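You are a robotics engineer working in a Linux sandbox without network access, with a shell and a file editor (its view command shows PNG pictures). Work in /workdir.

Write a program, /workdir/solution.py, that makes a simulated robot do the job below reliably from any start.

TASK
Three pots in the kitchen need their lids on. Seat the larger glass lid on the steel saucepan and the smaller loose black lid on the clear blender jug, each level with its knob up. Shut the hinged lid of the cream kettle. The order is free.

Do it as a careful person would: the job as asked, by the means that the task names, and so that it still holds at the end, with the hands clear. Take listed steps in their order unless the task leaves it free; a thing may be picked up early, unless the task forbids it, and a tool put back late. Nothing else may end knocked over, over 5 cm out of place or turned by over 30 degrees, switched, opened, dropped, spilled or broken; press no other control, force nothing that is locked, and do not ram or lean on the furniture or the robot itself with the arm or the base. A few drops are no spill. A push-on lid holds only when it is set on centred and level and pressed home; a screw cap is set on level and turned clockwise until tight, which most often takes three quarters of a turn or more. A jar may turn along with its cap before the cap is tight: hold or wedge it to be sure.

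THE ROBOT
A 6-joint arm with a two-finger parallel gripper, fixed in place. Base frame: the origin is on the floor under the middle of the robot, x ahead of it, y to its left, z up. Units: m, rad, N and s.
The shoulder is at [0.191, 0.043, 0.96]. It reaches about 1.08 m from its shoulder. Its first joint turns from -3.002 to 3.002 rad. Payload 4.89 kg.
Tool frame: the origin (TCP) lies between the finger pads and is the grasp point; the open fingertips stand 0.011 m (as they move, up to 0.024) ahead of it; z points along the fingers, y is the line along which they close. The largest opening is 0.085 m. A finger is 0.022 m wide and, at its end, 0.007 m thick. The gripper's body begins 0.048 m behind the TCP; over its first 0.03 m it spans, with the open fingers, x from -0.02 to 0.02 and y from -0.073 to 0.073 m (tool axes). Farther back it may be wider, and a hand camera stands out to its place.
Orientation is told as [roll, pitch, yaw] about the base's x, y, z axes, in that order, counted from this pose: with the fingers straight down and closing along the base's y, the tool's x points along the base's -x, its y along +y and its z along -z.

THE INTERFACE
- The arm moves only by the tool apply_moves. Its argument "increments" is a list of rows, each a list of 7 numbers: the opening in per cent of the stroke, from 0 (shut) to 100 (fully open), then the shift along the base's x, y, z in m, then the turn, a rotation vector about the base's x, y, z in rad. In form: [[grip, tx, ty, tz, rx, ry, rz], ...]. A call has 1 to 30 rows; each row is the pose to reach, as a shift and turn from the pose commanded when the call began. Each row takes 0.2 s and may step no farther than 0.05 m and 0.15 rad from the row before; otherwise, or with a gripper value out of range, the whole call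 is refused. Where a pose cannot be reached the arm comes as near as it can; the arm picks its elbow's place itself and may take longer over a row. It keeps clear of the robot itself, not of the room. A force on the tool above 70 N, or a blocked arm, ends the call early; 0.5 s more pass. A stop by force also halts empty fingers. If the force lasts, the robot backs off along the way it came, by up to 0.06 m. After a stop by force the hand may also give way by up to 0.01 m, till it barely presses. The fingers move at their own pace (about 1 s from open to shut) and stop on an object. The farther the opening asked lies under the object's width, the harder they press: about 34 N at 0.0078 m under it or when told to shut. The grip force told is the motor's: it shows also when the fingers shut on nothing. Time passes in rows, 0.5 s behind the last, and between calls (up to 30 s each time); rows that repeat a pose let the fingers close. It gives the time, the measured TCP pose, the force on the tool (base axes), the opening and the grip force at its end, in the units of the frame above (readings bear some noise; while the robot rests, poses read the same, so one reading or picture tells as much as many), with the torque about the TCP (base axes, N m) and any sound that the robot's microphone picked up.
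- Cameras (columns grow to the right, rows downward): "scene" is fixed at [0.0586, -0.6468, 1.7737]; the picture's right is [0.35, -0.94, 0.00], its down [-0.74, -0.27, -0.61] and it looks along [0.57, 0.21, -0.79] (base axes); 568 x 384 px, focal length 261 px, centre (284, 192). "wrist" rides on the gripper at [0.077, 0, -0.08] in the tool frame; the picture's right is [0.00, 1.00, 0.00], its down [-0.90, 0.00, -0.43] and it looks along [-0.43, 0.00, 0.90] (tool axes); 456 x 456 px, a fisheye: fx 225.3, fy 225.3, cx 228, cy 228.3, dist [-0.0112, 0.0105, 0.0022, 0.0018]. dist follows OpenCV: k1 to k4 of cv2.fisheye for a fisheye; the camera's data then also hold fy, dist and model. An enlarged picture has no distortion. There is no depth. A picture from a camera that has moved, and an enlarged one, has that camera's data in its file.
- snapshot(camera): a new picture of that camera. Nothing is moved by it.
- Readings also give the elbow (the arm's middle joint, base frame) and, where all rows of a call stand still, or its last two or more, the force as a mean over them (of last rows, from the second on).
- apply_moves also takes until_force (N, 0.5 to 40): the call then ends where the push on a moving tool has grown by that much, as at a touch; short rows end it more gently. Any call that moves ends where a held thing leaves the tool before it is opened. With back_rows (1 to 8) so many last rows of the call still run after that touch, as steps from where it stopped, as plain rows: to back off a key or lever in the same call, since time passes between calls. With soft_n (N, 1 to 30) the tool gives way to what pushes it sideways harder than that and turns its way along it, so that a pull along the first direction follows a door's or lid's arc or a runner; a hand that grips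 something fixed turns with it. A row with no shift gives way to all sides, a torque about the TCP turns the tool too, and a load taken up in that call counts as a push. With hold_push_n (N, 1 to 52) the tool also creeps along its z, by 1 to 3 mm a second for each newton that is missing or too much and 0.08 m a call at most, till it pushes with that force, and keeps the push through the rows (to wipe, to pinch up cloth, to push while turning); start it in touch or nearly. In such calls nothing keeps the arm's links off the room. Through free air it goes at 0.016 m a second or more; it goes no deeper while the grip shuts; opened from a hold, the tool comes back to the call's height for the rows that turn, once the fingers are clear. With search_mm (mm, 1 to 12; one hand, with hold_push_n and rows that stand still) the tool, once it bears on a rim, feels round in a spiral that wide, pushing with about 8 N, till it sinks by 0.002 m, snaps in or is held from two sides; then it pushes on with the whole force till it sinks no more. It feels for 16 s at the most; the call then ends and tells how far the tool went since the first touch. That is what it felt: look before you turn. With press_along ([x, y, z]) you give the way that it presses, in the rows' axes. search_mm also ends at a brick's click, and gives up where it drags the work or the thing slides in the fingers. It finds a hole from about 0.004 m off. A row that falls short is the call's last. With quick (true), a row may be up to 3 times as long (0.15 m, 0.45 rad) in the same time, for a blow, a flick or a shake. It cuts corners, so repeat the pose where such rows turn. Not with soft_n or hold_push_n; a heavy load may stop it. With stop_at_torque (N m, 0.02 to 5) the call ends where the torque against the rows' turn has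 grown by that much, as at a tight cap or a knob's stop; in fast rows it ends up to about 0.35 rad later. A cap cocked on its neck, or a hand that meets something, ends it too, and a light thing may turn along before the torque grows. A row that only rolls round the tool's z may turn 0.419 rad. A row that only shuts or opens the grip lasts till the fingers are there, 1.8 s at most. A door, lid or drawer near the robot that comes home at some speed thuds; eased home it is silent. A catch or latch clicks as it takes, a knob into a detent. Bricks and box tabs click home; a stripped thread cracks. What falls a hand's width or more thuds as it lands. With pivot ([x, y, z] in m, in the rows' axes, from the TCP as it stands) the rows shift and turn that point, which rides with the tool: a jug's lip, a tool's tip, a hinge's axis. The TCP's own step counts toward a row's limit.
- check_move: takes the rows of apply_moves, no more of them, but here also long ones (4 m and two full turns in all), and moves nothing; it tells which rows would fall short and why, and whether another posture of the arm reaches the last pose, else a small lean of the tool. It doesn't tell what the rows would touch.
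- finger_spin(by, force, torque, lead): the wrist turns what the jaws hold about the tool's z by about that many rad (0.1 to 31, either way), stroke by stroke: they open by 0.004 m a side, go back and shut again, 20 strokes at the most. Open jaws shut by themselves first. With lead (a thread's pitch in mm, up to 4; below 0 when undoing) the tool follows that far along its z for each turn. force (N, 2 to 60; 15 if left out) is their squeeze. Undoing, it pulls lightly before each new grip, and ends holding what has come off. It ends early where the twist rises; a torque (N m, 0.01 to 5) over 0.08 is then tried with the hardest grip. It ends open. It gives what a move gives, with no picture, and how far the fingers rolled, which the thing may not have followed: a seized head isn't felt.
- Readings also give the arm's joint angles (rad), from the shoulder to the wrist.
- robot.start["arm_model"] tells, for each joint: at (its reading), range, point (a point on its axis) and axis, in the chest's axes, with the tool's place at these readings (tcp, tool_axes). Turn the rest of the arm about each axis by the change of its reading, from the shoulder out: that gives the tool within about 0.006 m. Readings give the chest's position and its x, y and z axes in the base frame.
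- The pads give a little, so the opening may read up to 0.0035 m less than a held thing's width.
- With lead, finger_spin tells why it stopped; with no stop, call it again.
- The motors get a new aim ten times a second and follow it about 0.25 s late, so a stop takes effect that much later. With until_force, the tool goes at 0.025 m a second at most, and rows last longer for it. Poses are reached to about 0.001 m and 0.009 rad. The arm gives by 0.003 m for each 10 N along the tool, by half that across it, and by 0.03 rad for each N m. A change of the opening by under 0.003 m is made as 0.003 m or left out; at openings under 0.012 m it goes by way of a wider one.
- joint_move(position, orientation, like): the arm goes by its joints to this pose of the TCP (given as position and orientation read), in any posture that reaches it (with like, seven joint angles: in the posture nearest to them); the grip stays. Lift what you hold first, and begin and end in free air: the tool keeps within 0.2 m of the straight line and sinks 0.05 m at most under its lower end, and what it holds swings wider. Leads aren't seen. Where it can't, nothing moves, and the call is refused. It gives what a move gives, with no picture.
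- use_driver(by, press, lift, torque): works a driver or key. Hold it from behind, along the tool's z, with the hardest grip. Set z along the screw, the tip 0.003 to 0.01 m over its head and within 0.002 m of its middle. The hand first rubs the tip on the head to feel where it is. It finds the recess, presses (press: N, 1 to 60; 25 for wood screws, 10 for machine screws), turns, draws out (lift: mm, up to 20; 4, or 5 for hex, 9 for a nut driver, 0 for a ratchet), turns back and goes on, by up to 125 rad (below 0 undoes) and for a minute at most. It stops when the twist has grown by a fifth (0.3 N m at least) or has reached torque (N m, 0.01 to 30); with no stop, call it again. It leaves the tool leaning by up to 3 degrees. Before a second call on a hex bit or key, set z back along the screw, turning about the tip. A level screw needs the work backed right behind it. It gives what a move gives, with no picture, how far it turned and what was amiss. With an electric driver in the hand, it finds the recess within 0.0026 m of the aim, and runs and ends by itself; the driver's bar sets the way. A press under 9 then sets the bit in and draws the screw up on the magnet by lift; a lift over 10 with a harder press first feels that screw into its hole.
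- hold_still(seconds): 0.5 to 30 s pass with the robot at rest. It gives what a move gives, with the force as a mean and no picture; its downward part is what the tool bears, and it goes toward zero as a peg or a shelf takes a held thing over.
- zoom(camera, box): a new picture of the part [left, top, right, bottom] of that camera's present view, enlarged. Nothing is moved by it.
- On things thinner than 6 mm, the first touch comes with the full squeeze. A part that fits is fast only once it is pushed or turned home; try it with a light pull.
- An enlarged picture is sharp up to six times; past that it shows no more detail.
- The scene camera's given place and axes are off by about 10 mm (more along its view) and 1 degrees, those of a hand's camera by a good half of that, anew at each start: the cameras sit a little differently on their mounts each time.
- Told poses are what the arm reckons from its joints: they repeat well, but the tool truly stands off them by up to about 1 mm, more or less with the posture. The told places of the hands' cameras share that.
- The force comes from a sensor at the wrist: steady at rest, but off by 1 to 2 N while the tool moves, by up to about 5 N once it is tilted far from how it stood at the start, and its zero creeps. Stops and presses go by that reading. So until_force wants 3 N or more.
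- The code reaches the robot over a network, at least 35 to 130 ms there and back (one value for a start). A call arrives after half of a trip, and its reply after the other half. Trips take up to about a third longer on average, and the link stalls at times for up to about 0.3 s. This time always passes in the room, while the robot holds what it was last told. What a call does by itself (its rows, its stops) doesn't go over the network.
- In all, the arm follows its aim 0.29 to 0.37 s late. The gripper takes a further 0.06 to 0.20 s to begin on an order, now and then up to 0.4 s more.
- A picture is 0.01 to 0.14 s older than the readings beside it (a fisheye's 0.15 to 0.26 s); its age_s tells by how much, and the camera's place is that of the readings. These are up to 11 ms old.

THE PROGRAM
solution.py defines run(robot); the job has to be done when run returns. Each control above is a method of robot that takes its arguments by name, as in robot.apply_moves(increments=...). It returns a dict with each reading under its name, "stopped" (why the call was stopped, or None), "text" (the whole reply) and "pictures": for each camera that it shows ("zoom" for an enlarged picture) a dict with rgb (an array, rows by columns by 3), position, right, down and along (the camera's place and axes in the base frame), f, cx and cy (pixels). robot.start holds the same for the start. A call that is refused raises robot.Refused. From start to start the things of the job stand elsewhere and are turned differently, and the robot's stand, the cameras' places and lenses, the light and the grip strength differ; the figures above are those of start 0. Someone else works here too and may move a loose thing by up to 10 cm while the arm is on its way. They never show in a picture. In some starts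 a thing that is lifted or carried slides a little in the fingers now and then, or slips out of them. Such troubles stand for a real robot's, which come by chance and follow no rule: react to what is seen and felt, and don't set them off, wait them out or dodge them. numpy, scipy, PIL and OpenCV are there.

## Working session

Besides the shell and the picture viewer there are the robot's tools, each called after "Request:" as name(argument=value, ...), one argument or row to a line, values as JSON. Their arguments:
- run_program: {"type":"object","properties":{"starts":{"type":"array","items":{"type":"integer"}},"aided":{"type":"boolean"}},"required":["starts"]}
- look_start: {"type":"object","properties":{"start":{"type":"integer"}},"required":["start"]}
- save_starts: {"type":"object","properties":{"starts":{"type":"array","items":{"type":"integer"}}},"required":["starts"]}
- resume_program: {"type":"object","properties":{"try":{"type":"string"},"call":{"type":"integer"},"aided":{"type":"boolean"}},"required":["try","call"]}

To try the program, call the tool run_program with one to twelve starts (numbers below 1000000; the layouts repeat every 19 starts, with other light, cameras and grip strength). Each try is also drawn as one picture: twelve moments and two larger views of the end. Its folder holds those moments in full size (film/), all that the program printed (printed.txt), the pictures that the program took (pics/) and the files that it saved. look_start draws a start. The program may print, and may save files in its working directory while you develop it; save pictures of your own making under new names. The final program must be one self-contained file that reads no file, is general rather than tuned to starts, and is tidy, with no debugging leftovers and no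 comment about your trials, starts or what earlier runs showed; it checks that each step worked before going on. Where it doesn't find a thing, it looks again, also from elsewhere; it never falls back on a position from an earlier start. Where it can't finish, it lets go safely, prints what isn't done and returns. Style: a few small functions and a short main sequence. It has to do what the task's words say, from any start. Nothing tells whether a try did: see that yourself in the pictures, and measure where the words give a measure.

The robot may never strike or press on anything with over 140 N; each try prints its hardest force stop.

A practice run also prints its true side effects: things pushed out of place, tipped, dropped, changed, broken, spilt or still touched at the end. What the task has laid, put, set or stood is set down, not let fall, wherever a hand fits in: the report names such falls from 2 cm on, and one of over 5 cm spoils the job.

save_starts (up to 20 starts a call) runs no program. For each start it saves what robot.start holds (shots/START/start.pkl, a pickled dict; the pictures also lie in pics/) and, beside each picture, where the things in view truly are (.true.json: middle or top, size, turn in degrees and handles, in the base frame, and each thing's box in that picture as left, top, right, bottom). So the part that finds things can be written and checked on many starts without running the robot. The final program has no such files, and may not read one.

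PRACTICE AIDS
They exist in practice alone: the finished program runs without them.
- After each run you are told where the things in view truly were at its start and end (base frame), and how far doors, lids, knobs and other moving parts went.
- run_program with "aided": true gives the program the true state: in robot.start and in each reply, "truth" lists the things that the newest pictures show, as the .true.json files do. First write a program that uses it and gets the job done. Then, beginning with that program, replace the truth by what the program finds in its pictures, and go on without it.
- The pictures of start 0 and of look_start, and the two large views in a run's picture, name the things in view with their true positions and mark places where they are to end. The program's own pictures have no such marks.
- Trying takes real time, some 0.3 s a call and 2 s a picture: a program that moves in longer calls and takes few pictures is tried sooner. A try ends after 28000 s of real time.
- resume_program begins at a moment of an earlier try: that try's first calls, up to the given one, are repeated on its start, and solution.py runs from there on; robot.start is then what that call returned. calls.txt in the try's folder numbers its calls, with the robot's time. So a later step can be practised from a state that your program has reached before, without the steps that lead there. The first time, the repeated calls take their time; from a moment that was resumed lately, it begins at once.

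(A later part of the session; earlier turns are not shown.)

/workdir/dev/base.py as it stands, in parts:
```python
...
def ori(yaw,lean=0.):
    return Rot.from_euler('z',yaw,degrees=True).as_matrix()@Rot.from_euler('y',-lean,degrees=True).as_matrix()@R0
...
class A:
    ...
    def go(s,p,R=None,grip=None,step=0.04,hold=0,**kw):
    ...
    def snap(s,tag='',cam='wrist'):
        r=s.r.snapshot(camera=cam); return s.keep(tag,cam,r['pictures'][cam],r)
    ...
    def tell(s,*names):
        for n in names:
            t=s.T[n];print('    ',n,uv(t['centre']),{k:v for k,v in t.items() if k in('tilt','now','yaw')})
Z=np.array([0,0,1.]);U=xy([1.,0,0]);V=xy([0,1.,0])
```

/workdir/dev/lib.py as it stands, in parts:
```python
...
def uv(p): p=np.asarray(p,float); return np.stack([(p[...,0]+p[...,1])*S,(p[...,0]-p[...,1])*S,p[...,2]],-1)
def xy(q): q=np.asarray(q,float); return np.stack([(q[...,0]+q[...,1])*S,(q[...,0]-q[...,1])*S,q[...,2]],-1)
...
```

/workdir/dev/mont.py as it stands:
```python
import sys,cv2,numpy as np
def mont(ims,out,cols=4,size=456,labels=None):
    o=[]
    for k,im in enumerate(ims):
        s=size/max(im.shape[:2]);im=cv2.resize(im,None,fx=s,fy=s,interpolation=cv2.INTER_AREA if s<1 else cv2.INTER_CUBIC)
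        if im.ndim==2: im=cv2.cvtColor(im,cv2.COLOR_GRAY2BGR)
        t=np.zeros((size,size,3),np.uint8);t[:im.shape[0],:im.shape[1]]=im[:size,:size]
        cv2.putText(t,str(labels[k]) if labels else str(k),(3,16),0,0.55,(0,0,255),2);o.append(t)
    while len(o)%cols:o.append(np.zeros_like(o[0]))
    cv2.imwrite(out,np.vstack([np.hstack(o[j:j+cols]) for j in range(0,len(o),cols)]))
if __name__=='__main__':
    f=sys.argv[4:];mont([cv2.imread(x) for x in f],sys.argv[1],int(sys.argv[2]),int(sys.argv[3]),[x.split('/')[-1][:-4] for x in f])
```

View /workdir/pics/a.png

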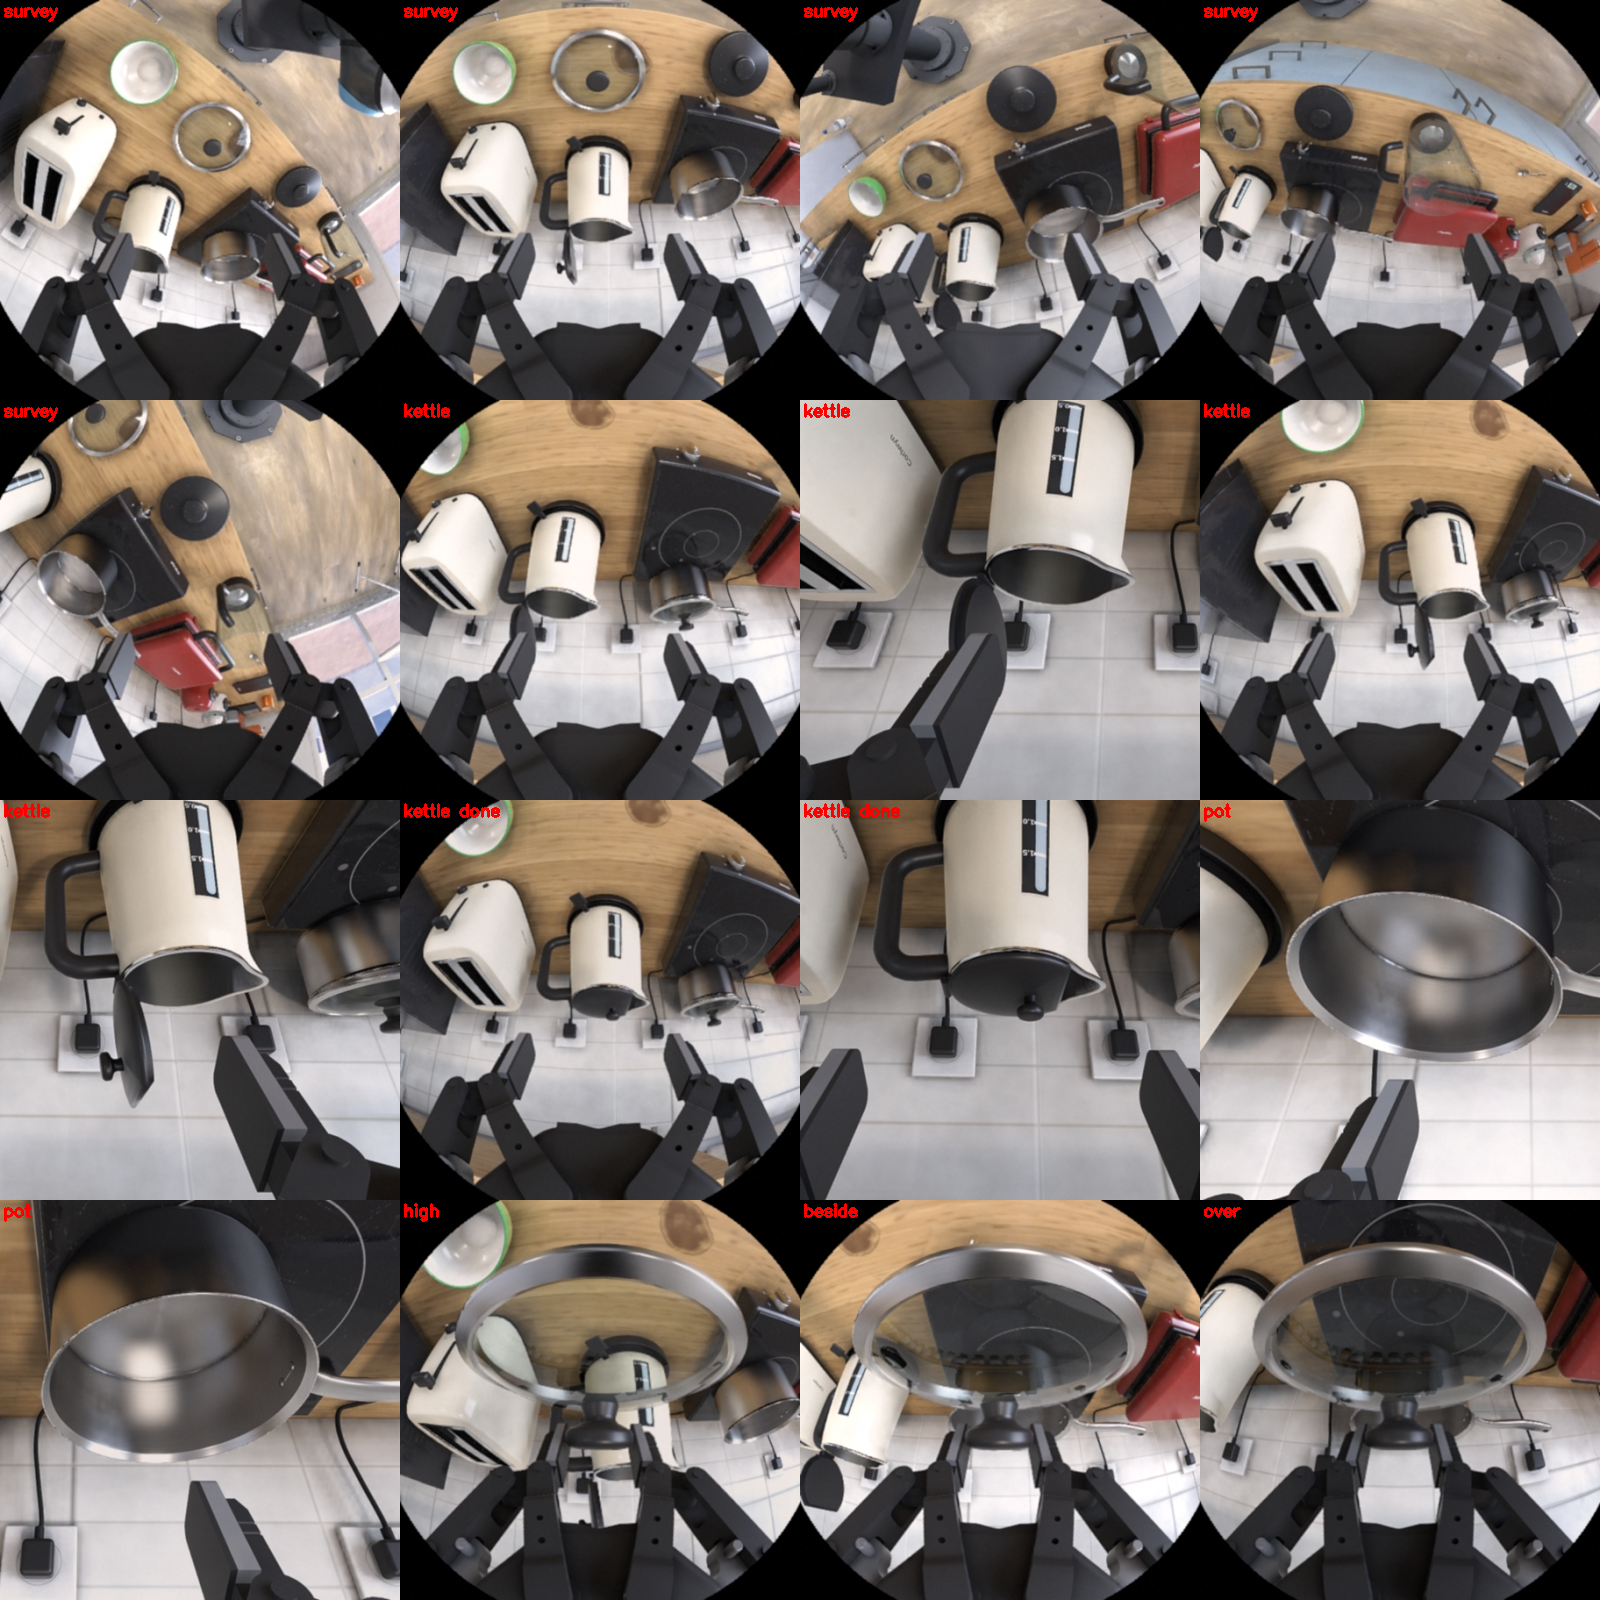

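```bash
cd /workdir
grep -n -A8 -E '^go \[-0.012 +0.5407' runs/005_start2/printed.txt | head -12 | cut -c1-120
cat > dev/cal.py <<'EOF'
from lib import *
import time,sys
from scipy.optimize import least_squares
from scipy.spatial.transform import Rotation as Rot
def rays(c,px):
    x=(px[:,0]-c['cx'])/c['f'];y=(px[:,1]-c['cy'])/c['fy']
    td=np.hypot(x,y)+1e-12;t=td;k=c['dist']
    for _ in range(8): t=td/(1+k[0]*t**2+k[1]*t**4+k[2]*t**6+k[3]*t**8)
    return np.stack([np.sin(t)*x/td,np.sin(t)*y/td,np.cos(t)],-1)
def axes(c): return np.stack([c['right'],c['down'],c['along']],1)
def calib(pics,off=0.):
    sift=cv2.SIFT_create(contrastThreshold=.015,enable_precise_upscale=True);F=[]
    for c in pics:
        g=cv2.cvtColor(c['rgb'],cv2.COLOR_RGB2GRAY);m=np.zeros_like(g)
        cv2.circle(m,(228,228),235,255,-1);m[255:]=0
        k,d=sift.detectAndCompute(g,m);d=np.sqrt(d/d.sum(1,keepdims=True))
        F.append((rays(c,np.array([q.pt for q in k])+off),d))
    Rm=np.array([axes(c) for c in pics]);O=np.array([c['position'] for c in pics])
    I,J,A,B=[],[],[],[]
    for i in range(len(pics)):
        for j in range(i):
            a=F[i][0]@Rm[i].T;b=F[j][0]@Rm[j].T;t=O[j]-O[i];t/=np.linalg.norm(t)
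            n=np.cross(t,a);n/=np.linalg.norm(n,axis=1,keepdims=True)
            sim=F[i][1]@F[j][1].T;sim[np.abs(n@b.T)>.1]=0
            D=np.sqrt(np.maximum(2-2*sim,0));best=D.argmin(1);s=np.sort(D,1)
            ok=(s[:,0]<.8*s[:,1])&(D.argmin(0)[best]==np.arange(len(a)))
            I+=[i]*ok.sum();J+=[j]*ok.sum();A.append(F[i][0][ok]);B.append(F[j][0][best[ok]])
    A=np.vstack(A);B=np.vstack(B)
    def res(x):
        R=Rm@Rot.from_rotvec(x[:3]).as_matrix();o=O+Rm@x[3:]
        a=np.einsum('nij,nj->ni',R[I],A);b=np.einsum('nij,nj->ni',R[J],B);t=o[J]-o[I]
        return 225*np.einsum('ni,ni->n',np.cross(t,a),b)/np.sqrt((np.cross(t,a)**2).sum(1)+(np.cross(t,b)**2).sum(1))
    x=np.zeros(6)
    for s in(3,1,.4): 
        r=least_squares(lambda x:np.r_[res(x),x[:3]/.02,x[3:]/.012],x,loss='cauchy',f_scale=s,x_scale=.01);x=r.x
    e=res(x);sd=np.sqrt(np.diag(np.linalg.inv(r.jac.T@r.jac)))*.3
    return x,len(e),(np.abs(e)<.7).sum(),np.median(np.abs(e)),sd
if __name__=='__main__':
  for s in(0,2,3,6,7,9):
    L=pickle.load(open(f'../runs/005_start{s}/log.pkl','rb'))
    pics=[e['pic'] for e in L if e['cam']=='wrist' and e['tag'] in('start','survey')]
    c=pics[1];e=[e for e in L if e['pic'] is c][0];print('mount',e['R'].T@(c['position']-e['p']),e['R'].T@c['along'])
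    for off in(0,.5):
        t=time.time();x,n,ni,m,sd=calib(pics,off);print(s,off,np.degrees(x[:3]).round(2),(x[3:]*1e3).round(1),n,ni,round(m,3),np.degrees(sd[:3]).round(2),(sd[3:]*1e3).round(1),round(time.time()-t,1))
EOF
cd dev; python3 cal.py
```

```text
49:go [-0.012   0.5407  0.9966] -> [-0.0127  0.5415  0.9969] F [0.3, -0.4, -0.5] w 0.064 0.1  
50-go [-0.012   0.5607  0.962 ] -> [-0.0127  0.5605  0.9628] F [-0.4, -0.2, 0.1] w 0.064 0.0  
51-go [-0.012   0.5607  0.962 ] -> [-0.0125  0.5604  0.9629] F [-0.9, 0.4, 0.2] w 0.0406 21.5  
52-     saucepan lid [-0.012   0.5607  0.929 ] {'yaw': 79.0, 'tilt': 0}
53-go [-0.012   0.5607  1.002 ] -> [-0.0124  0.561   1.0023] F [-0.3, -0.6, -4.5] w 0.0406 21.8  
54-     saucepan lid [-0.012   0.5565  0.969 ] {'yaw': 78.0, 'tilt': 12}
55-go [-0.012   0.5607  1.14  ] -> [-0.0123  0.5609  1.1403] F [0.2, -0.8, -2.9] w 0.0406 21.3  
56-     saucepan lid [-0.012   0.5537  1.108 ] {'yaw': 77.0, 'tilt': 19}
57-  MOVED saucepan [0.3833 0.7099 1.014 ] [0.3988 0.7311 1.014 ] 39.0 tcp [0.2995 0.5795 1.1409]
mount [ 0.0778  0.0004 -0.0794] [-0.4307  0.0009  0.9024]
0 0 [ 0.24 -0.13  0.33] [-5.8  2.7  5.2] 1316 785 0.439 [0.03 0.01 0.02] [0.1 0.5 0.2] 0.6
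0 0.5 [ 0.37 -0.26  0.3 ] [-5.8  2.6  5.2] 1310 784 0.435 [0.03 0.01 0.02] [0.1 0.5 0.2] 0.5
mount [ 0.0765  0.0006 -0.0792] [-0.4304  0.0006  0.9026]
2 0 [-0.73  0.06 -0.35] [ 0.5  0.7 -5.9] 1216 788 0.331 [0.03 0.01 0.01] [0.1 0.3 0.2] 0.5
2 0.5 [-0.6  -0.07 -0.37] [ 0.5  0.7 -5.8] 1215 789 0.33 [0.03 0.01 0.01] [0.1 0.3 0.2] 0.5
mount [ 0.0773  0.0001 -0.0795] [-0.4297  0.0008  0.903 ]
3 0 [0.17 0.12 0.07] [ 1.2  0.3 -9.7] 1403 924 0.347 [0.03 0.02 0.02] [0.2 0.5 0.2] 0.5
3 0.5 [ 0.3  -0.03  0.04] [ 1.3  0.3 -9.6] 1403 925 0.343 [0.03 0.02 0.02] [0.2 0.5 0.2] 0.5
mount [ 0.0775 -0.0001 -0.0797] [-0.4296 -0.0005  0.903 ]
6 0 [ 0.    0.5  -0.36] [-3.6  4.9 -4.3] 1146 702 0.44 [0.02 0.02 0.02] [0.2 0.3 0.3] 0.4
6 0.5 [ 0.13  0.37 -0.38] [-3.6  4.9 -4.3] 1142 705 0.439 [0.02 0.02 0.02] [0.2 0.3 0.3] 0.4
mount [ 0.077  -0.0006 -0.0795] [-0.4303 -0.0008  0.9027]
7 0 [-0.48 -0.15 -0.06] [-1.1  4.8 -3.6] 999 536 0.572 [0.03 0.03 0.02] [0.2 0.3 0.2] 0.5
7 0.5 [-0.36 -0.26 -0.07] [-1.3  4.7 -3.6] 998 535 0.564 [0.03 0.03 0.02] [0.3 0.3 0.2] 0.5
mount [ 0.0769 -0.0007 -0.0793] [-0.4309  0.0005  0.9024]
9 0 [-0.58  0.68 -0.88] [0.6 2.5 2.4] 874 536 0.397 [0.05 0.02 0.02] [0.2 0.6 0.3] 0.4
9 0.5 [-0.45  0.55 -0.89] [0.6 2.5 2.4] 872 536 0.396 [0.05 0.02 0.02] [0.2 0.6 0.3] 0.3
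```

```bash
cd /workdir
cat > dev/vis.py <<'EOF'
from lib import *
from cal import calib,axes
from scipy.spatial.transform import Rotation as Rot
import os
class View:
    def __init__(s,pic,tool,tcp,w,cal):
        s.pic=pic;s.rgb=pic['rgb'];s.fish=pic.get('model')=='fisheye'
        A=axes(pic);s.o=pic['position']+A@cal[3:];s.A=A@Rot.from_rotvec(cal[:3]).as_matrix()
        s.tool,s.tcp,s.w=tool,tcp,w
        s.up=2 if s.fish else 1
        im=cv2.resize(s.rgb,None,fx=s.up,fy=s.up,interpolation=cv2.INTER_CUBIC)
        lab=cv2.cvtColor(im.astype(np.float32)/255,cv2.COLOR_RGB2Lab)
        lab=cv2.GaussianBlur(lab,(0,0),1.2)
        gx,gy=cv2.Sobel(lab,-1,1,0),cv2.Sobel(lab,-1,0,1)
        c=(gx*gx-gy*gy).sum(2);d=2*(gx*gy).sum(2);m=np.sqrt(np.hypot(c,d))+1e-6;an=.5*np.arctan2(d,c)
        X,Y=np.meshgrid(*[np.arange(n,dtype=np.float32) for n in m.shape[::-1]])
        cs,sn=np.cos(an),np.sin(an)
        crest=(m>=cv2.remap(m,X+cs,Y+sn,1))&(m>cv2.remap(m,X-cs,Y-sn,1))
        g0=2.5*np.median(m[:len(m)//2]);s.g0=g0
        wt=crest*m*m/(m*m+g0*g0)*np.maximum(abs(cs),abs(sn))**-1
        s.e=np.dstack([wt*np.cos(2*an),wt*np.sin(2*an)]).astype(np.float32);s.maps={}
    def map(s,sig):
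        sig=2**(np.round(2*np.log2(max(sig,1)))/2)
        if sig not in s.maps:
            e=cv2.GaussianBlur(s.e,(0,0),sig)*np.float32(sig*2.5)
            s.maps[sig]=e/np.maximum(1,np.hypot(e[...,0],e[...,1]))[...,None]
        return s.maps[sig]
    def project(s,P):
        q=(P-s.o)@s.A;x,y,z=q[...,0],q[...,1],q[...,2];c=s.pic
        if s.fish:
            r=np.hypot(x,y)+1e-9;t=np.arctan2(r,z);k=c['dist'];t2=t*t
            g=t*(1+t2*(k[0]+t2*(k[1]+t2*(k[2]+t2*k[3]))))/r
        else: g=1/np.maximum(z,1e-3)
        return np.stack([c['cx']+c['f']*g*x,c['cy']+c['f']*g*y],-1)
    def visible(s,P,px):
        H,W=s.rgb.shape[:2]
        ok=(px[...,0]>2)&(px[...,0]<W-3)&(px[...,1]>2)&(px[...,1]<H-3)
        d=P-s.o;ok&=d@s.A[:,2]>.48*np.linalg.norm(d,axis=-1)
        o=(s.o-s.tcp)@s.tool;d=d@s.tool
        for x in(.014,-.014):
            t=(x-o[0])/np.minimum(d[...,0],-1e-6);y=np.abs(o[1]+t*d[...,1]);z=o[2]+t*d[...,2]
            ok&=~((t<1)&(z<.026)&((y>s.w/2-.003)&(y<s.w/2+.014+(.026-z)*.7)|(z<-.03)))
        return ok
    def support(s,P,T,tol):
        a=s.project(P);t=s.project(P+1e-3*T)-a
        dist=np.linalg.norm(P.reshape(-1,3)[::7].mean(0)-s.o)
        e=s.map(tol*s.pic['f']*s.up/dist)
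        q=((a+OFF+.5)*s.up-.5).astype(np.float32)
        v=cv2.remap(e,q[...,0],q[...,1],cv2.INTER_LINEAR)
        n=(t*t).sum(-1)+1e-12
        return -(v[...,0]*(t[...,0]**2-t[...,1]**2)+v[...,1]*2*t[...,0]*t[...,1])/n,s.visible(P,a)
OFF=-.5
def ring(r,z,n=72):
    a=np.arange(n)*2*np.pi/n;c,s=np.cos(a),np.sin(a)
    return np.stack([r*c,r*s,np.full(n,z)],1),np.stack([-s,c,0*c],1)
def load(path):
    L=pickle.load(open(path+'/log.pkl','rb'))
    cal=calib([e['pic'] for e in L if e['cam']=='wrist' and e['tag'] in('start','survey')],-OFF)[0]
    return L,cal
def view(e,cal): return View(e['pic'],e['R'],e['p'],e['w'],cal)
def ctr(T,n):
    t=T[n];an=np.radians(t.get('yaw',0));return np.array(t['centre'])-{'saucepan':.083,'blender jug':.026}.get(n,0)*np.array([np.cos(an),np.sin(an),0])
EOF
cat > dev/heat.py <<'EOF'
from vis import *
from mont import mont
rs=np.arange(.01,.1,.0005)
acc={}
for st in(0,2,3,6,7,9):
    L,cal=load(f'../runs/005_start{st}');npot=0
    for e in L:
        if e['cam']=='scene':continue
        T=e['T'];jobs=[]
        if e['tag']=='pot':
            npot+=1
            if 'zoom' in e['cam']:
                if npot<=4: jobs=[('jug top','blender jug',1.105),('jug foot','blender jug',.92)]
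                else: jobs=[('pan','saucepan',1.055)]
        if e['tag'] in('lid far','lid mid','lid near'):
            jobs=[('black','blender lid',.92)] if npot<=4 else [('glass','saucepan lid',.93)]
        if e['tag'] in('lifted','high') and T['saucepan lid']['tilt']<2:
            if npot<=4: jobs=[('black held','blender lid',T['blender lid']['centre'][2]+.001)]
            elif e['w']>.02: jobs=[('glass held','saucepan lid',T['saucepan lid']['centre'][2]+.001)]
        if e['tag']=='kettle': jobs=[('kettle top','kettle',1.112),('kettle foot','kettle',.92)]
        if not jobs: continue
        v=view(e,cal)
        for key,n,z0 in jobs:
            c=ctr(T,n) if n!='kettle' else xy(uv(T['kettle lid']['pivot'])+[.062,0,0])
            zs=z0+np.arange(.04,-.04,-.0005);P0,Tn=ring(1,0,72);H=[]
            for z in zs:
                P=np.r_[c[:2],z]+rs[:,None,None]*P0
                s,ok=v.support(P,Tn,.0005);H.append((s*ok).mean(1))
            acc.setdefault(key,[]).append(np.array(H))
ims=[]
from scipy.ndimage import maximum_filter
for k,H in acc.items():
    H=np.mean(H,0);ims.append(cv2.applyColorMap((np.clip(H/H.max(),0,1)*255).astype(np.uint8),cv2.COLORMAP_JET))
    pk=np.argwhere((H==maximum_filter(H,7))&(H>.4*H.max()));pk=sorted(pk,key=lambda p:-H[tuple(p)])[:7]
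    print(k,[(round(float(rs[j]),4),round(float(.04-.0005*i),4),round(float(H[i,j]),2)) for i,j in pk])
mont(ims,'../pics/a.png',5,360,list(acc))
EOF
cd dev; time python3 heat.py
```

```text
jug top [(0.069, 0.0005, 0.32)]
jug foot [(0.029, 0.0065, 0.37), (0.051, 0.0105, 0.3), (0.0395, 0.027, 0.21), (0.0175, -0.017, 0.18), (0.0615, 0.0385, 0.17), (0.02, -0.0125, 0.16), (0.0415, -0.0115, 0.15)]
black [(0.074, -0.0005, 0.37), (0.025, 0.014, 0.29)]
black held [(0.073, 0.002, 0.31), (0.0245, 0.015, 0.26), (0.022, 0.029, 0.19), (0.012, 0.0285, 0.18), (0.034, 0.0195, 0.17), (0.0305, 0.0205, 0.17), (0.0375, 0.0235, 0.17)]
pan [(0.0845, -0.0045, 0.42), (0.0885, 0.0035, 0.4)]
glass [(0.09, -0.021, 0.44), (0.0815, -0.0145, 0.4), (0.0805, -0.022, 0.4), (0.0205, 0.0235, 0.3), (0.0105, -0.001, 0.19), (0.0615, -0.0005, 0.18)]
glass held [(0.09, -0.0195, 0.37), (0.079, -0.02, 0.35), (0.081, -0.0145, 0.32), (0.0825, -0.018, 0.32), (0.0815, -0.0215, 0.3), (0.079, -0.012, 0.3), (0.011, 0.002, 0.28)]
kettle top [(0.058, -0.0025, 0.39), (0.0555, -0.001, 0.38), (0.01, 0.027, 0.17), (0.0425, 0.0055, 0.16)]
kettle foot [(0.08, 0.0135, 0.22), (0.0895, 0.004, 0.19), (0.0905, -0.0175, 0.12), (0.0785, 0.0335, 0.11)]
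real	0m50.811s
user	0m52.548s
sys	0m0.828s
```

View /workdir/pics/a.png

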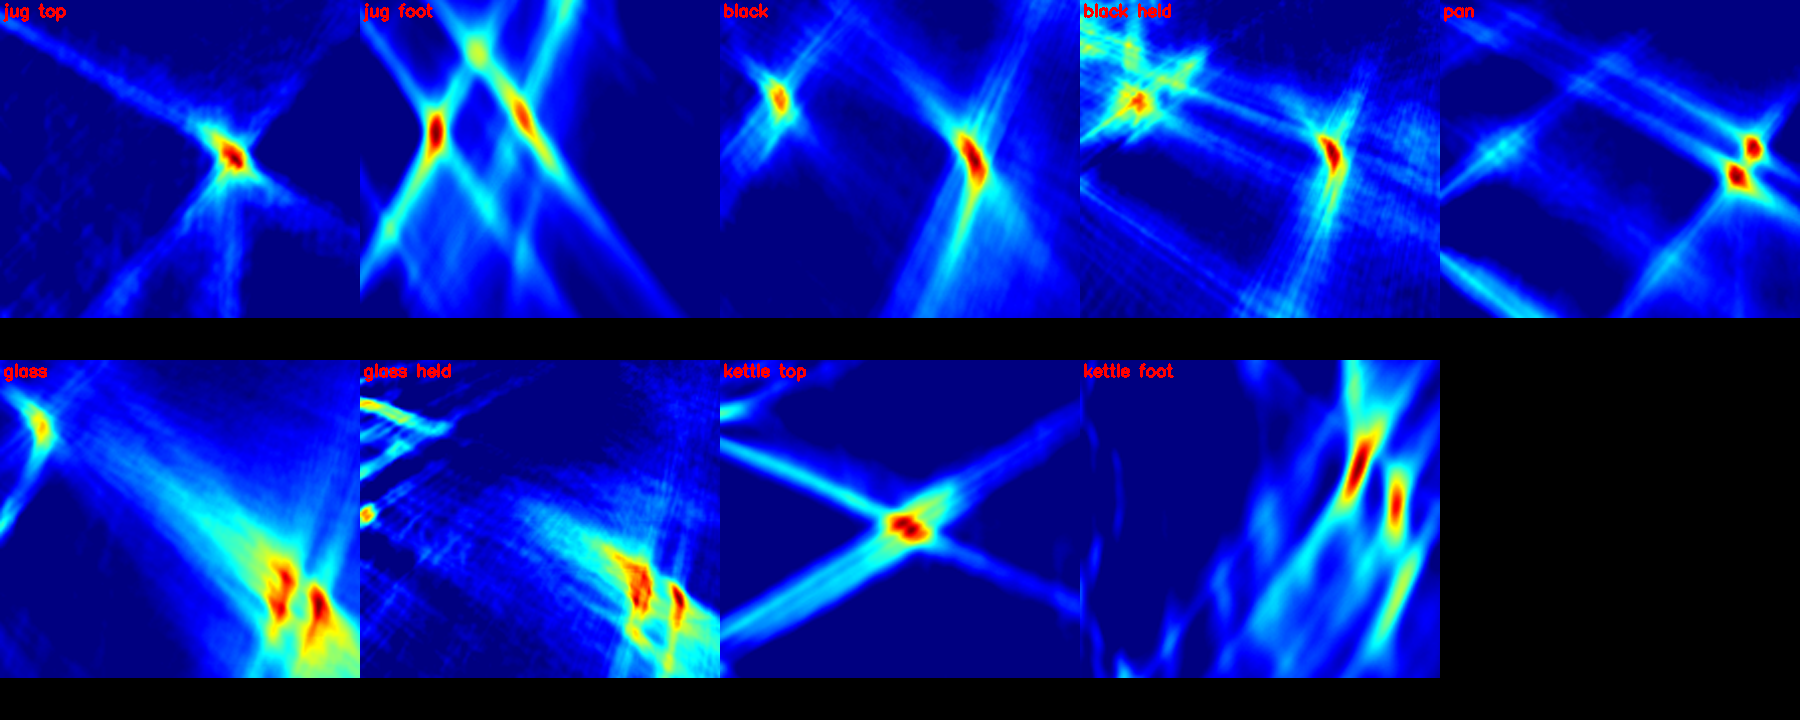

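```bash
cd /workdir
python3 - <<'EOF'
import re
s=open('dev/base.py').read()
s=s.replace("Z=np.array([0,0,1.])","""_f=[]
def print(*a):
    if not _f: _f.append(open('log.txt','w'))
    _f[0].write(' '.join(map(str,a))+'\\n');_f[0].flush()
Z=np.array([0,0,1.])""")
open('dev/base.py','w').write(s)
EOF
sed -n 52,66p runs/005_start2/calls.txt | tr '\n' ';'
cat > dev/e5.py <<'EOF'
def run(robot):
    a=A(robot);a.grip=0;nm='saucepan lid';a.snap();a.tell(nm)
    a.go(a.cp,ori(-45,50),hold=2);a.tell(nm)
    for k in range(3): a.go(a.cp,hold=10);a.tell(nm)
    a.go(a.cp,ori(-45,30),hold=2);a.tell(nm)
    a.go(a.cp,ori(-45,50),hold=2);a.tell(nm)
    a.go(np.r_[a.cp[:2],1.0]);a.tell(nm)
    a.go(a.cp-Z*.06,until_force=5,step=.005);a.tell(nm)
    a.go(a.cp,grip=75,hold=2);a.tell(nm)
    R=ori(-45,30)
    for k in range(3):
        a.go(a.cp+Z*.04,R);g=a.ctr(nm,.962);a.go(g+Z*.03);a.go(g);a.go(g,grip=0,hold=2)
        a.go(g+Z*.04,step=.02,hold=2);a.tell(nm);a.go(g+Z*.18,step=.03,hold=10);a.tell(nm)
        a.go(g+Z*.04);a.go(a.cp-Z*.06,until_force=5,step=.005);a.go(a.cp,grip=75,hold=2);a.tell(nm)
EOF
cat dev/base.py dev/e5.py > solution.py; grep -n -E '^go|^ +saucepan lid' runs/005_start2/printed.txt | grep -n '0.5607  1.14 '; python3 -c "
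import pickle
L=pickle.load(open('runs/005_start2/log.pkl','rb'));print([e['tag'] for e in L][20:32])"; grep -n -c . runs/005_start2/calls.txt; awk '/apply_moves/{n++; if(n>=31&&n<=34)print n,$0}' runs/005_start2/calls.txt; grep '^go' runs/005_start2/printed.txt | sed -n '31,34p' | cut -c1-40
```

```text
52 57.2 s snapshot;53 59.4 s apply_moves;54 59.4 s snapshot;55 61.2 s apply_moves;56 61.2 s snapshot;57 62.4 s apply_moves;58 64.7 s apply_moves;59 66.7 s apply_moves;60 66.7 s snapshot;61 68.5 s apply_moves;62 68.6 s snapshot;63 70.7 s apply_moves;64 70.8 s snapshot;65 74.1 s apply_moves;66 74.2 s snapshot;41:55:go [-0.012   0.5607  1.14  ] -> [-0.0123  0.5609  1.1403] F [0.2, -0.8, -2.9] w 0.0406 21.3  
['done', 'pot', 'pot', 'pot', 'pot', 'lid far', 'lid mid', 'lid near', 'grasp', 'lifted', 'high', 'beside']
91
31 57 62.4 s apply_moves
32 58 64.7 s apply_moves
33 59 66.7 s apply_moves
34 61 68.5 s apply_moves
go [-0.012   0.5407  0.9966] -> [-0.0127
go [-0.012   0.5607  0.962 ] -> [-0.0127
go [-0.012   0.5607  0.962 ] -> [-0.0125
go [-0.012   0.5607  1.002 ] -> [-0.0124
```

Request:
resume_program(
  try="005_start2",
  call=64,
  aided=true,
)

```text
start 2: the program ran to its end; ended at 139 s after 37 calls; force stops 0; side effects: none; picture: runs/006_start2/film.png
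truly, at the start (base frame, m): saucepan lid middle [0.379, -0.327, 0.929], turned 79.0 degrees; saucepan middle [0.773, -0.231, 1.014], turned 45.0 degrees; blender lid middle [0.53, -0.08, 0.919], turned -131.0 degrees; blender jug middle [0.696, 0.088, 1.003], turned -126.0 degrees; kettle lid middle [0.519, -0.54, 1.172], turned to 82.0 degrees (shut 0.0, open 82.0); induction plate heat dial middle [0.56, -0.178, 0.937], turned to 210.0 degrees (shut 210.0, open 0.0)
truly, at the end (base frame, m): saucepan lid middle [0.398, -0.419, 0.946], turned 76.0 degrees; saucepan middle [0.773, -0.231, 1.014], turned 45.0 degrees; blender lid middle [0.709, 0.106, 1.112], turned -130.0 degrees; blender jug middle [0.696, 0.088, 1.003], turned -126.0 degrees; kettle lid middle [0.519, -0.54, 1.172], turned to 81.9 degrees (shut 0.0, open 82.0); kettle switch middle [0.45, -0.474, 0.929], turned to 14.0 degrees (shut 0.0, open 14.0); kettle middle [0.534, -0.525, 1.014], turned -135.0 degrees; toaster cancel button middle [0.278, -0.561, 0.938], slid to -0.0 (shut 0.0, open 0.002); kettle base middle [0.556, -0.502, 0.911], turned -135.0 degrees; bowl middle [0.204, -0.444, 0.931], turned -135.0 degrees; cutlery drawer middle [0.428, -0.385, 0.769], slid to 0.0 (shut 0.0, open 0.368); toaster browning dial middle [0.233, -0.601, 0.938], turned to 100.0 degrees (shut 0.0, open 250.0); toaster lever middle [0.332, -0.657, 1.026], slid to -0.0 (shut 0.0, open 0.076); toaster middle [0.354, -0.679, 0.995], turned -135.0 degrees; induction plate heat dial middle [0.56, -0.178, 0.937], turned to 210.0 degrees (shut 210.0, open 0.0); kettle base cord middle [0.624, -0.669, 0.952]
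truly, parts that move: kettle lid turns from 0 (shut) to 82 (open) degrees: 82 at the start, 81.9 to 82 on the way, 81.9 at the end; induction plate heat dial turns from 210 (shut) to 0 (open) degrees: 210 at the start, 210 to 210 on the way, 210 at the end; kettle switch turns from 0 (shut) to 14 (open) degrees: 0 at the start, 0 to 14 on the way, 14 at the end; toaster cancel button slides from 0 (shut) to 2 (open) mm: -0 at the start, -0 to -0 on the way, -0 at the end; toaster lever slides from 0 (shut) to 76 (open) mm: -0 at the start, -0 to -0 on the way, -0 at the end; toaster browning dial turns from 0 (shut) to 250 (open) degrees: 100 at the start, 100 to 100 on the way, 100 at the end; sandwich press plate turns from 0 (shut) to 100 (open) degrees: -0 at the start, -0 to -0 on the way, -0 at the end; cutlery drawer slides from 0 (shut) to 368 (open) mm: 0 at the start, 0 to 0 on the way, 0 at the end
```

```bash
cd /workdir; cut -c1-120 runs/006_start2/log.txt | grep -B1 'saucepan lid' | grep -v '^--'
```

```text
     saucepan lid [-0.012   0.5537  1.108 ] {'yaw': 77.0, 'tilt': 19}
go [-0.0125  0.5612  1.1402] -> [-0.0129  0.5611  1.1405] F [-0.1, -1.1, -3.4] w 0.0406 21.9  
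     saucepan lid [-0.012  0.565  1.108] {'yaw': 79.0, 'tilt': 1}
go [-0.0125  0.5612  1.1402] -> [-0.0129  0.561   1.1404] F [0.1, -1.3, -3.3] w 0.0406 22.4  
     saucepan lid [-0.012  0.565  1.107] {'yaw': 79.0, 'tilt': 1}
go [-0.0125  0.5612  1.1402] -> [-0.0129  0.561   1.1404] F [0.2, -1.2, -3.4] w 0.0406 21.9  
     saucepan lid [-0.012  0.565  1.107] {'yaw': 79.0, 'tilt': 1}
go [-0.0125  0.5612  1.1402] -> [-0.0129  0.561   1.1404] F [0.1, -1.3, -3.6] w 0.0406 21.1  
     saucepan lid [-0.012  0.565  1.107] {'yaw': 79.0, 'tilt': 1}
go [-0.0125  0.5612  1.1402] -> [-0.0122  0.5609  1.1405] F [-0.2, -0.5, -2.9] w 0.0406 21.6  
     saucepan lid [-0.0113  0.553   1.108 ] {'yaw': 77.0, 'tilt': 19}
go [-0.0125  0.5612  1.1402] -> [-0.0124  0.5609  1.1406] F [0.1, -0.7, -3.0] w 0.0406 21.7  
     saucepan lid [-0.012  0.565  1.108] {'yaw': 79.0, 'tilt': 1}
go [-0.0125  0.5612  1.    ] -> [-0.0122  0.5604  1.0009] F [-0.3, -0.1, -1.8] w 0.0406 21.7  
     saucepan lid [-0.012  0.565  0.968] {'yaw': 79.0, 'tilt': 2}
go [-0.0125  0.5612  0.94  ] -> [-0.012   0.5603  0.9828] F [-0.4, -0.4, -3.1] w 0.0406 22.0 stopped in row 6: the force
     saucepan lid [-0.012   0.5706  0.95  ] {'yaw': 77.0, 'tilt': 14}
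go [-0.012   0.5603  0.9828] -> [-0.0122  0.5607  0.9838] F [-0.2, -0.7, -0.5] w 0.064 0.0  
     saucepan lid [-0.0127  0.5699  0.945 ] {'yaw': 78.0, 'tilt': 12}
go [-0.0127  0.5699  1.002 ] -> [-0.0129  0.5708  1.0025] F [-0.2, -0.4, -3.4] w 0.0406 21.2  
     saucepan lid [-0.0134  0.572   0.974 ] {'yaw': 77.0, 'tilt': 12}
go [-0.0127  0.5699  1.142 ] -> [-0.0128  0.5706  1.1427] F [-0.2, -0.4, -3.7] w 0.0406 21.4  
     saucepan lid [-0.0127  0.5713  1.114 ] {'yaw': 77.0, 'tilt': 12}
go [-0.013   0.5705  0.9742] -> [-0.0129  0.5706  0.9742] F [-0.4, -0.6, -0.1] w 0.0637 0.2  
     saucepan lid [-0.0141  0.5728  0.946 ] {'yaw': 77.0, 'tilt': 12}
go [-0.0141  0.5728  1.002 ] -> [-0.0137  0.5726  1.0018] F [-0.4, -0.2, -3.9] w 0.0403 21.0  
     saucepan lid [-0.0134  0.5749  0.973 ] {'yaw': 76.0, 'tilt': 13}
go [-0.0141  0.5728  1.142 ] -> [-0.0143  0.5729  1.1419] F [0.3, -0.3, -4.0] w 0.0403 21.1  
     saucepan lid [-0.0141  0.5742  1.114 ] {'yaw': 76.0, 'tilt': 13}
go [-0.0139  0.573   0.9745] -> [-0.0139  0.573   0.9745] F [-0.2, -0.3, 0.3] w 0.0637 0.1  
     saucepan lid [-0.0148  0.5749  0.946 ] {'yaw': 76.0, 'tilt': 13}
go [-0.0148  0.5749  1.002 ] -> [-0.0145  0.5747  1.0021] F [0.1, -0.7, -4.0] w 0.0403 20.6  
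     saucepan lid [-0.0148  0.5777  0.974 ] {'yaw': 75.0, 'tilt': 13}
go [-0.0148  0.5749  1.142 ] -> [-0.015   0.5746  1.1424] F [0.0, -0.6, -3.9] w 0.0403 20.7  
     saucepan lid [-0.0148  0.5777  1.114 ] {'yaw': 75.0, 'tilt': 13}
go [-0.0149  0.5748  0.9746] -> [-0.0148  0.5749  0.9746] F [0.4, -0.3, -0.1] w 0.0637 0.0  
     saucepan lid [-0.0148  0.5777  0.946 ] {'yaw': 76.0, 'tilt': 13}
```

```bash
cd /workdir
cat > dev/plane.py <<'EOF'
from vis import *
from mont import mont
ims=[];lab=[]
def pl(v,o,a,b,name):
    g=np.arange(-.2,.2,.001);A,B=np.meshgrid(g,-g)
    P=o+A[...,None]*a+B[...,None]*b;q=(v.project(P)+OFF).astype(np.float32)
    im=cv2.remap(v.rgb,q[...,0],q[...,1],cv2.INTER_CUBIC)[...,::-1].copy()
    for k in range(0,400,50):
        im[k,::3]=(0,255,0);im[::3,k]=(0,255,0)
    ims.append(im);lab.append(name)
Z=np.array([0,0,1.]);U=xy([1.,0,0])
for st in (3,9):
    L,cal=load(f'../runs/005_start{st}')
    E=[e for e in L if e['tag']=='kettle' and e['cam']=='wrist'][1];k=np.array(E['T']['kettle lid']['pivot'])+U*.062;k[2]=1.11
    pl(view(E,cal),k,U,Z,'kettle')
    E=[e for e in L if e['tag']=='survey'][3];T=E['T'];c=ctr(T,'blender jug');c[2]=1.1055;an=np.radians(T['blender jug']['yaw'])
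    if st==3: pl(view(E,cal),c,np.array([np.cos(an),np.sin(an),0]),Z,'jug')
    E=[e for e in L if e['tag']=='pot' and e['cam']=='wrist'][2+(st==9)];c=ctr(T,'saucepan');c[2]=1.0585;an=np.radians(T['saucepan']['yaw']);d=np.array([np.cos(an),np.sin(an),0])
    pl(view(E,cal),c+d*.1,d,np.cross(Z,d),'pan top')
    if st==9: pl(view(E,cal),c+d*.1,d,Z,'pan side')
mont(ims,'../pics/a.png',3,500,lab)
EOF
cd dev; python3 plane.py
```

```text
(no output)
```

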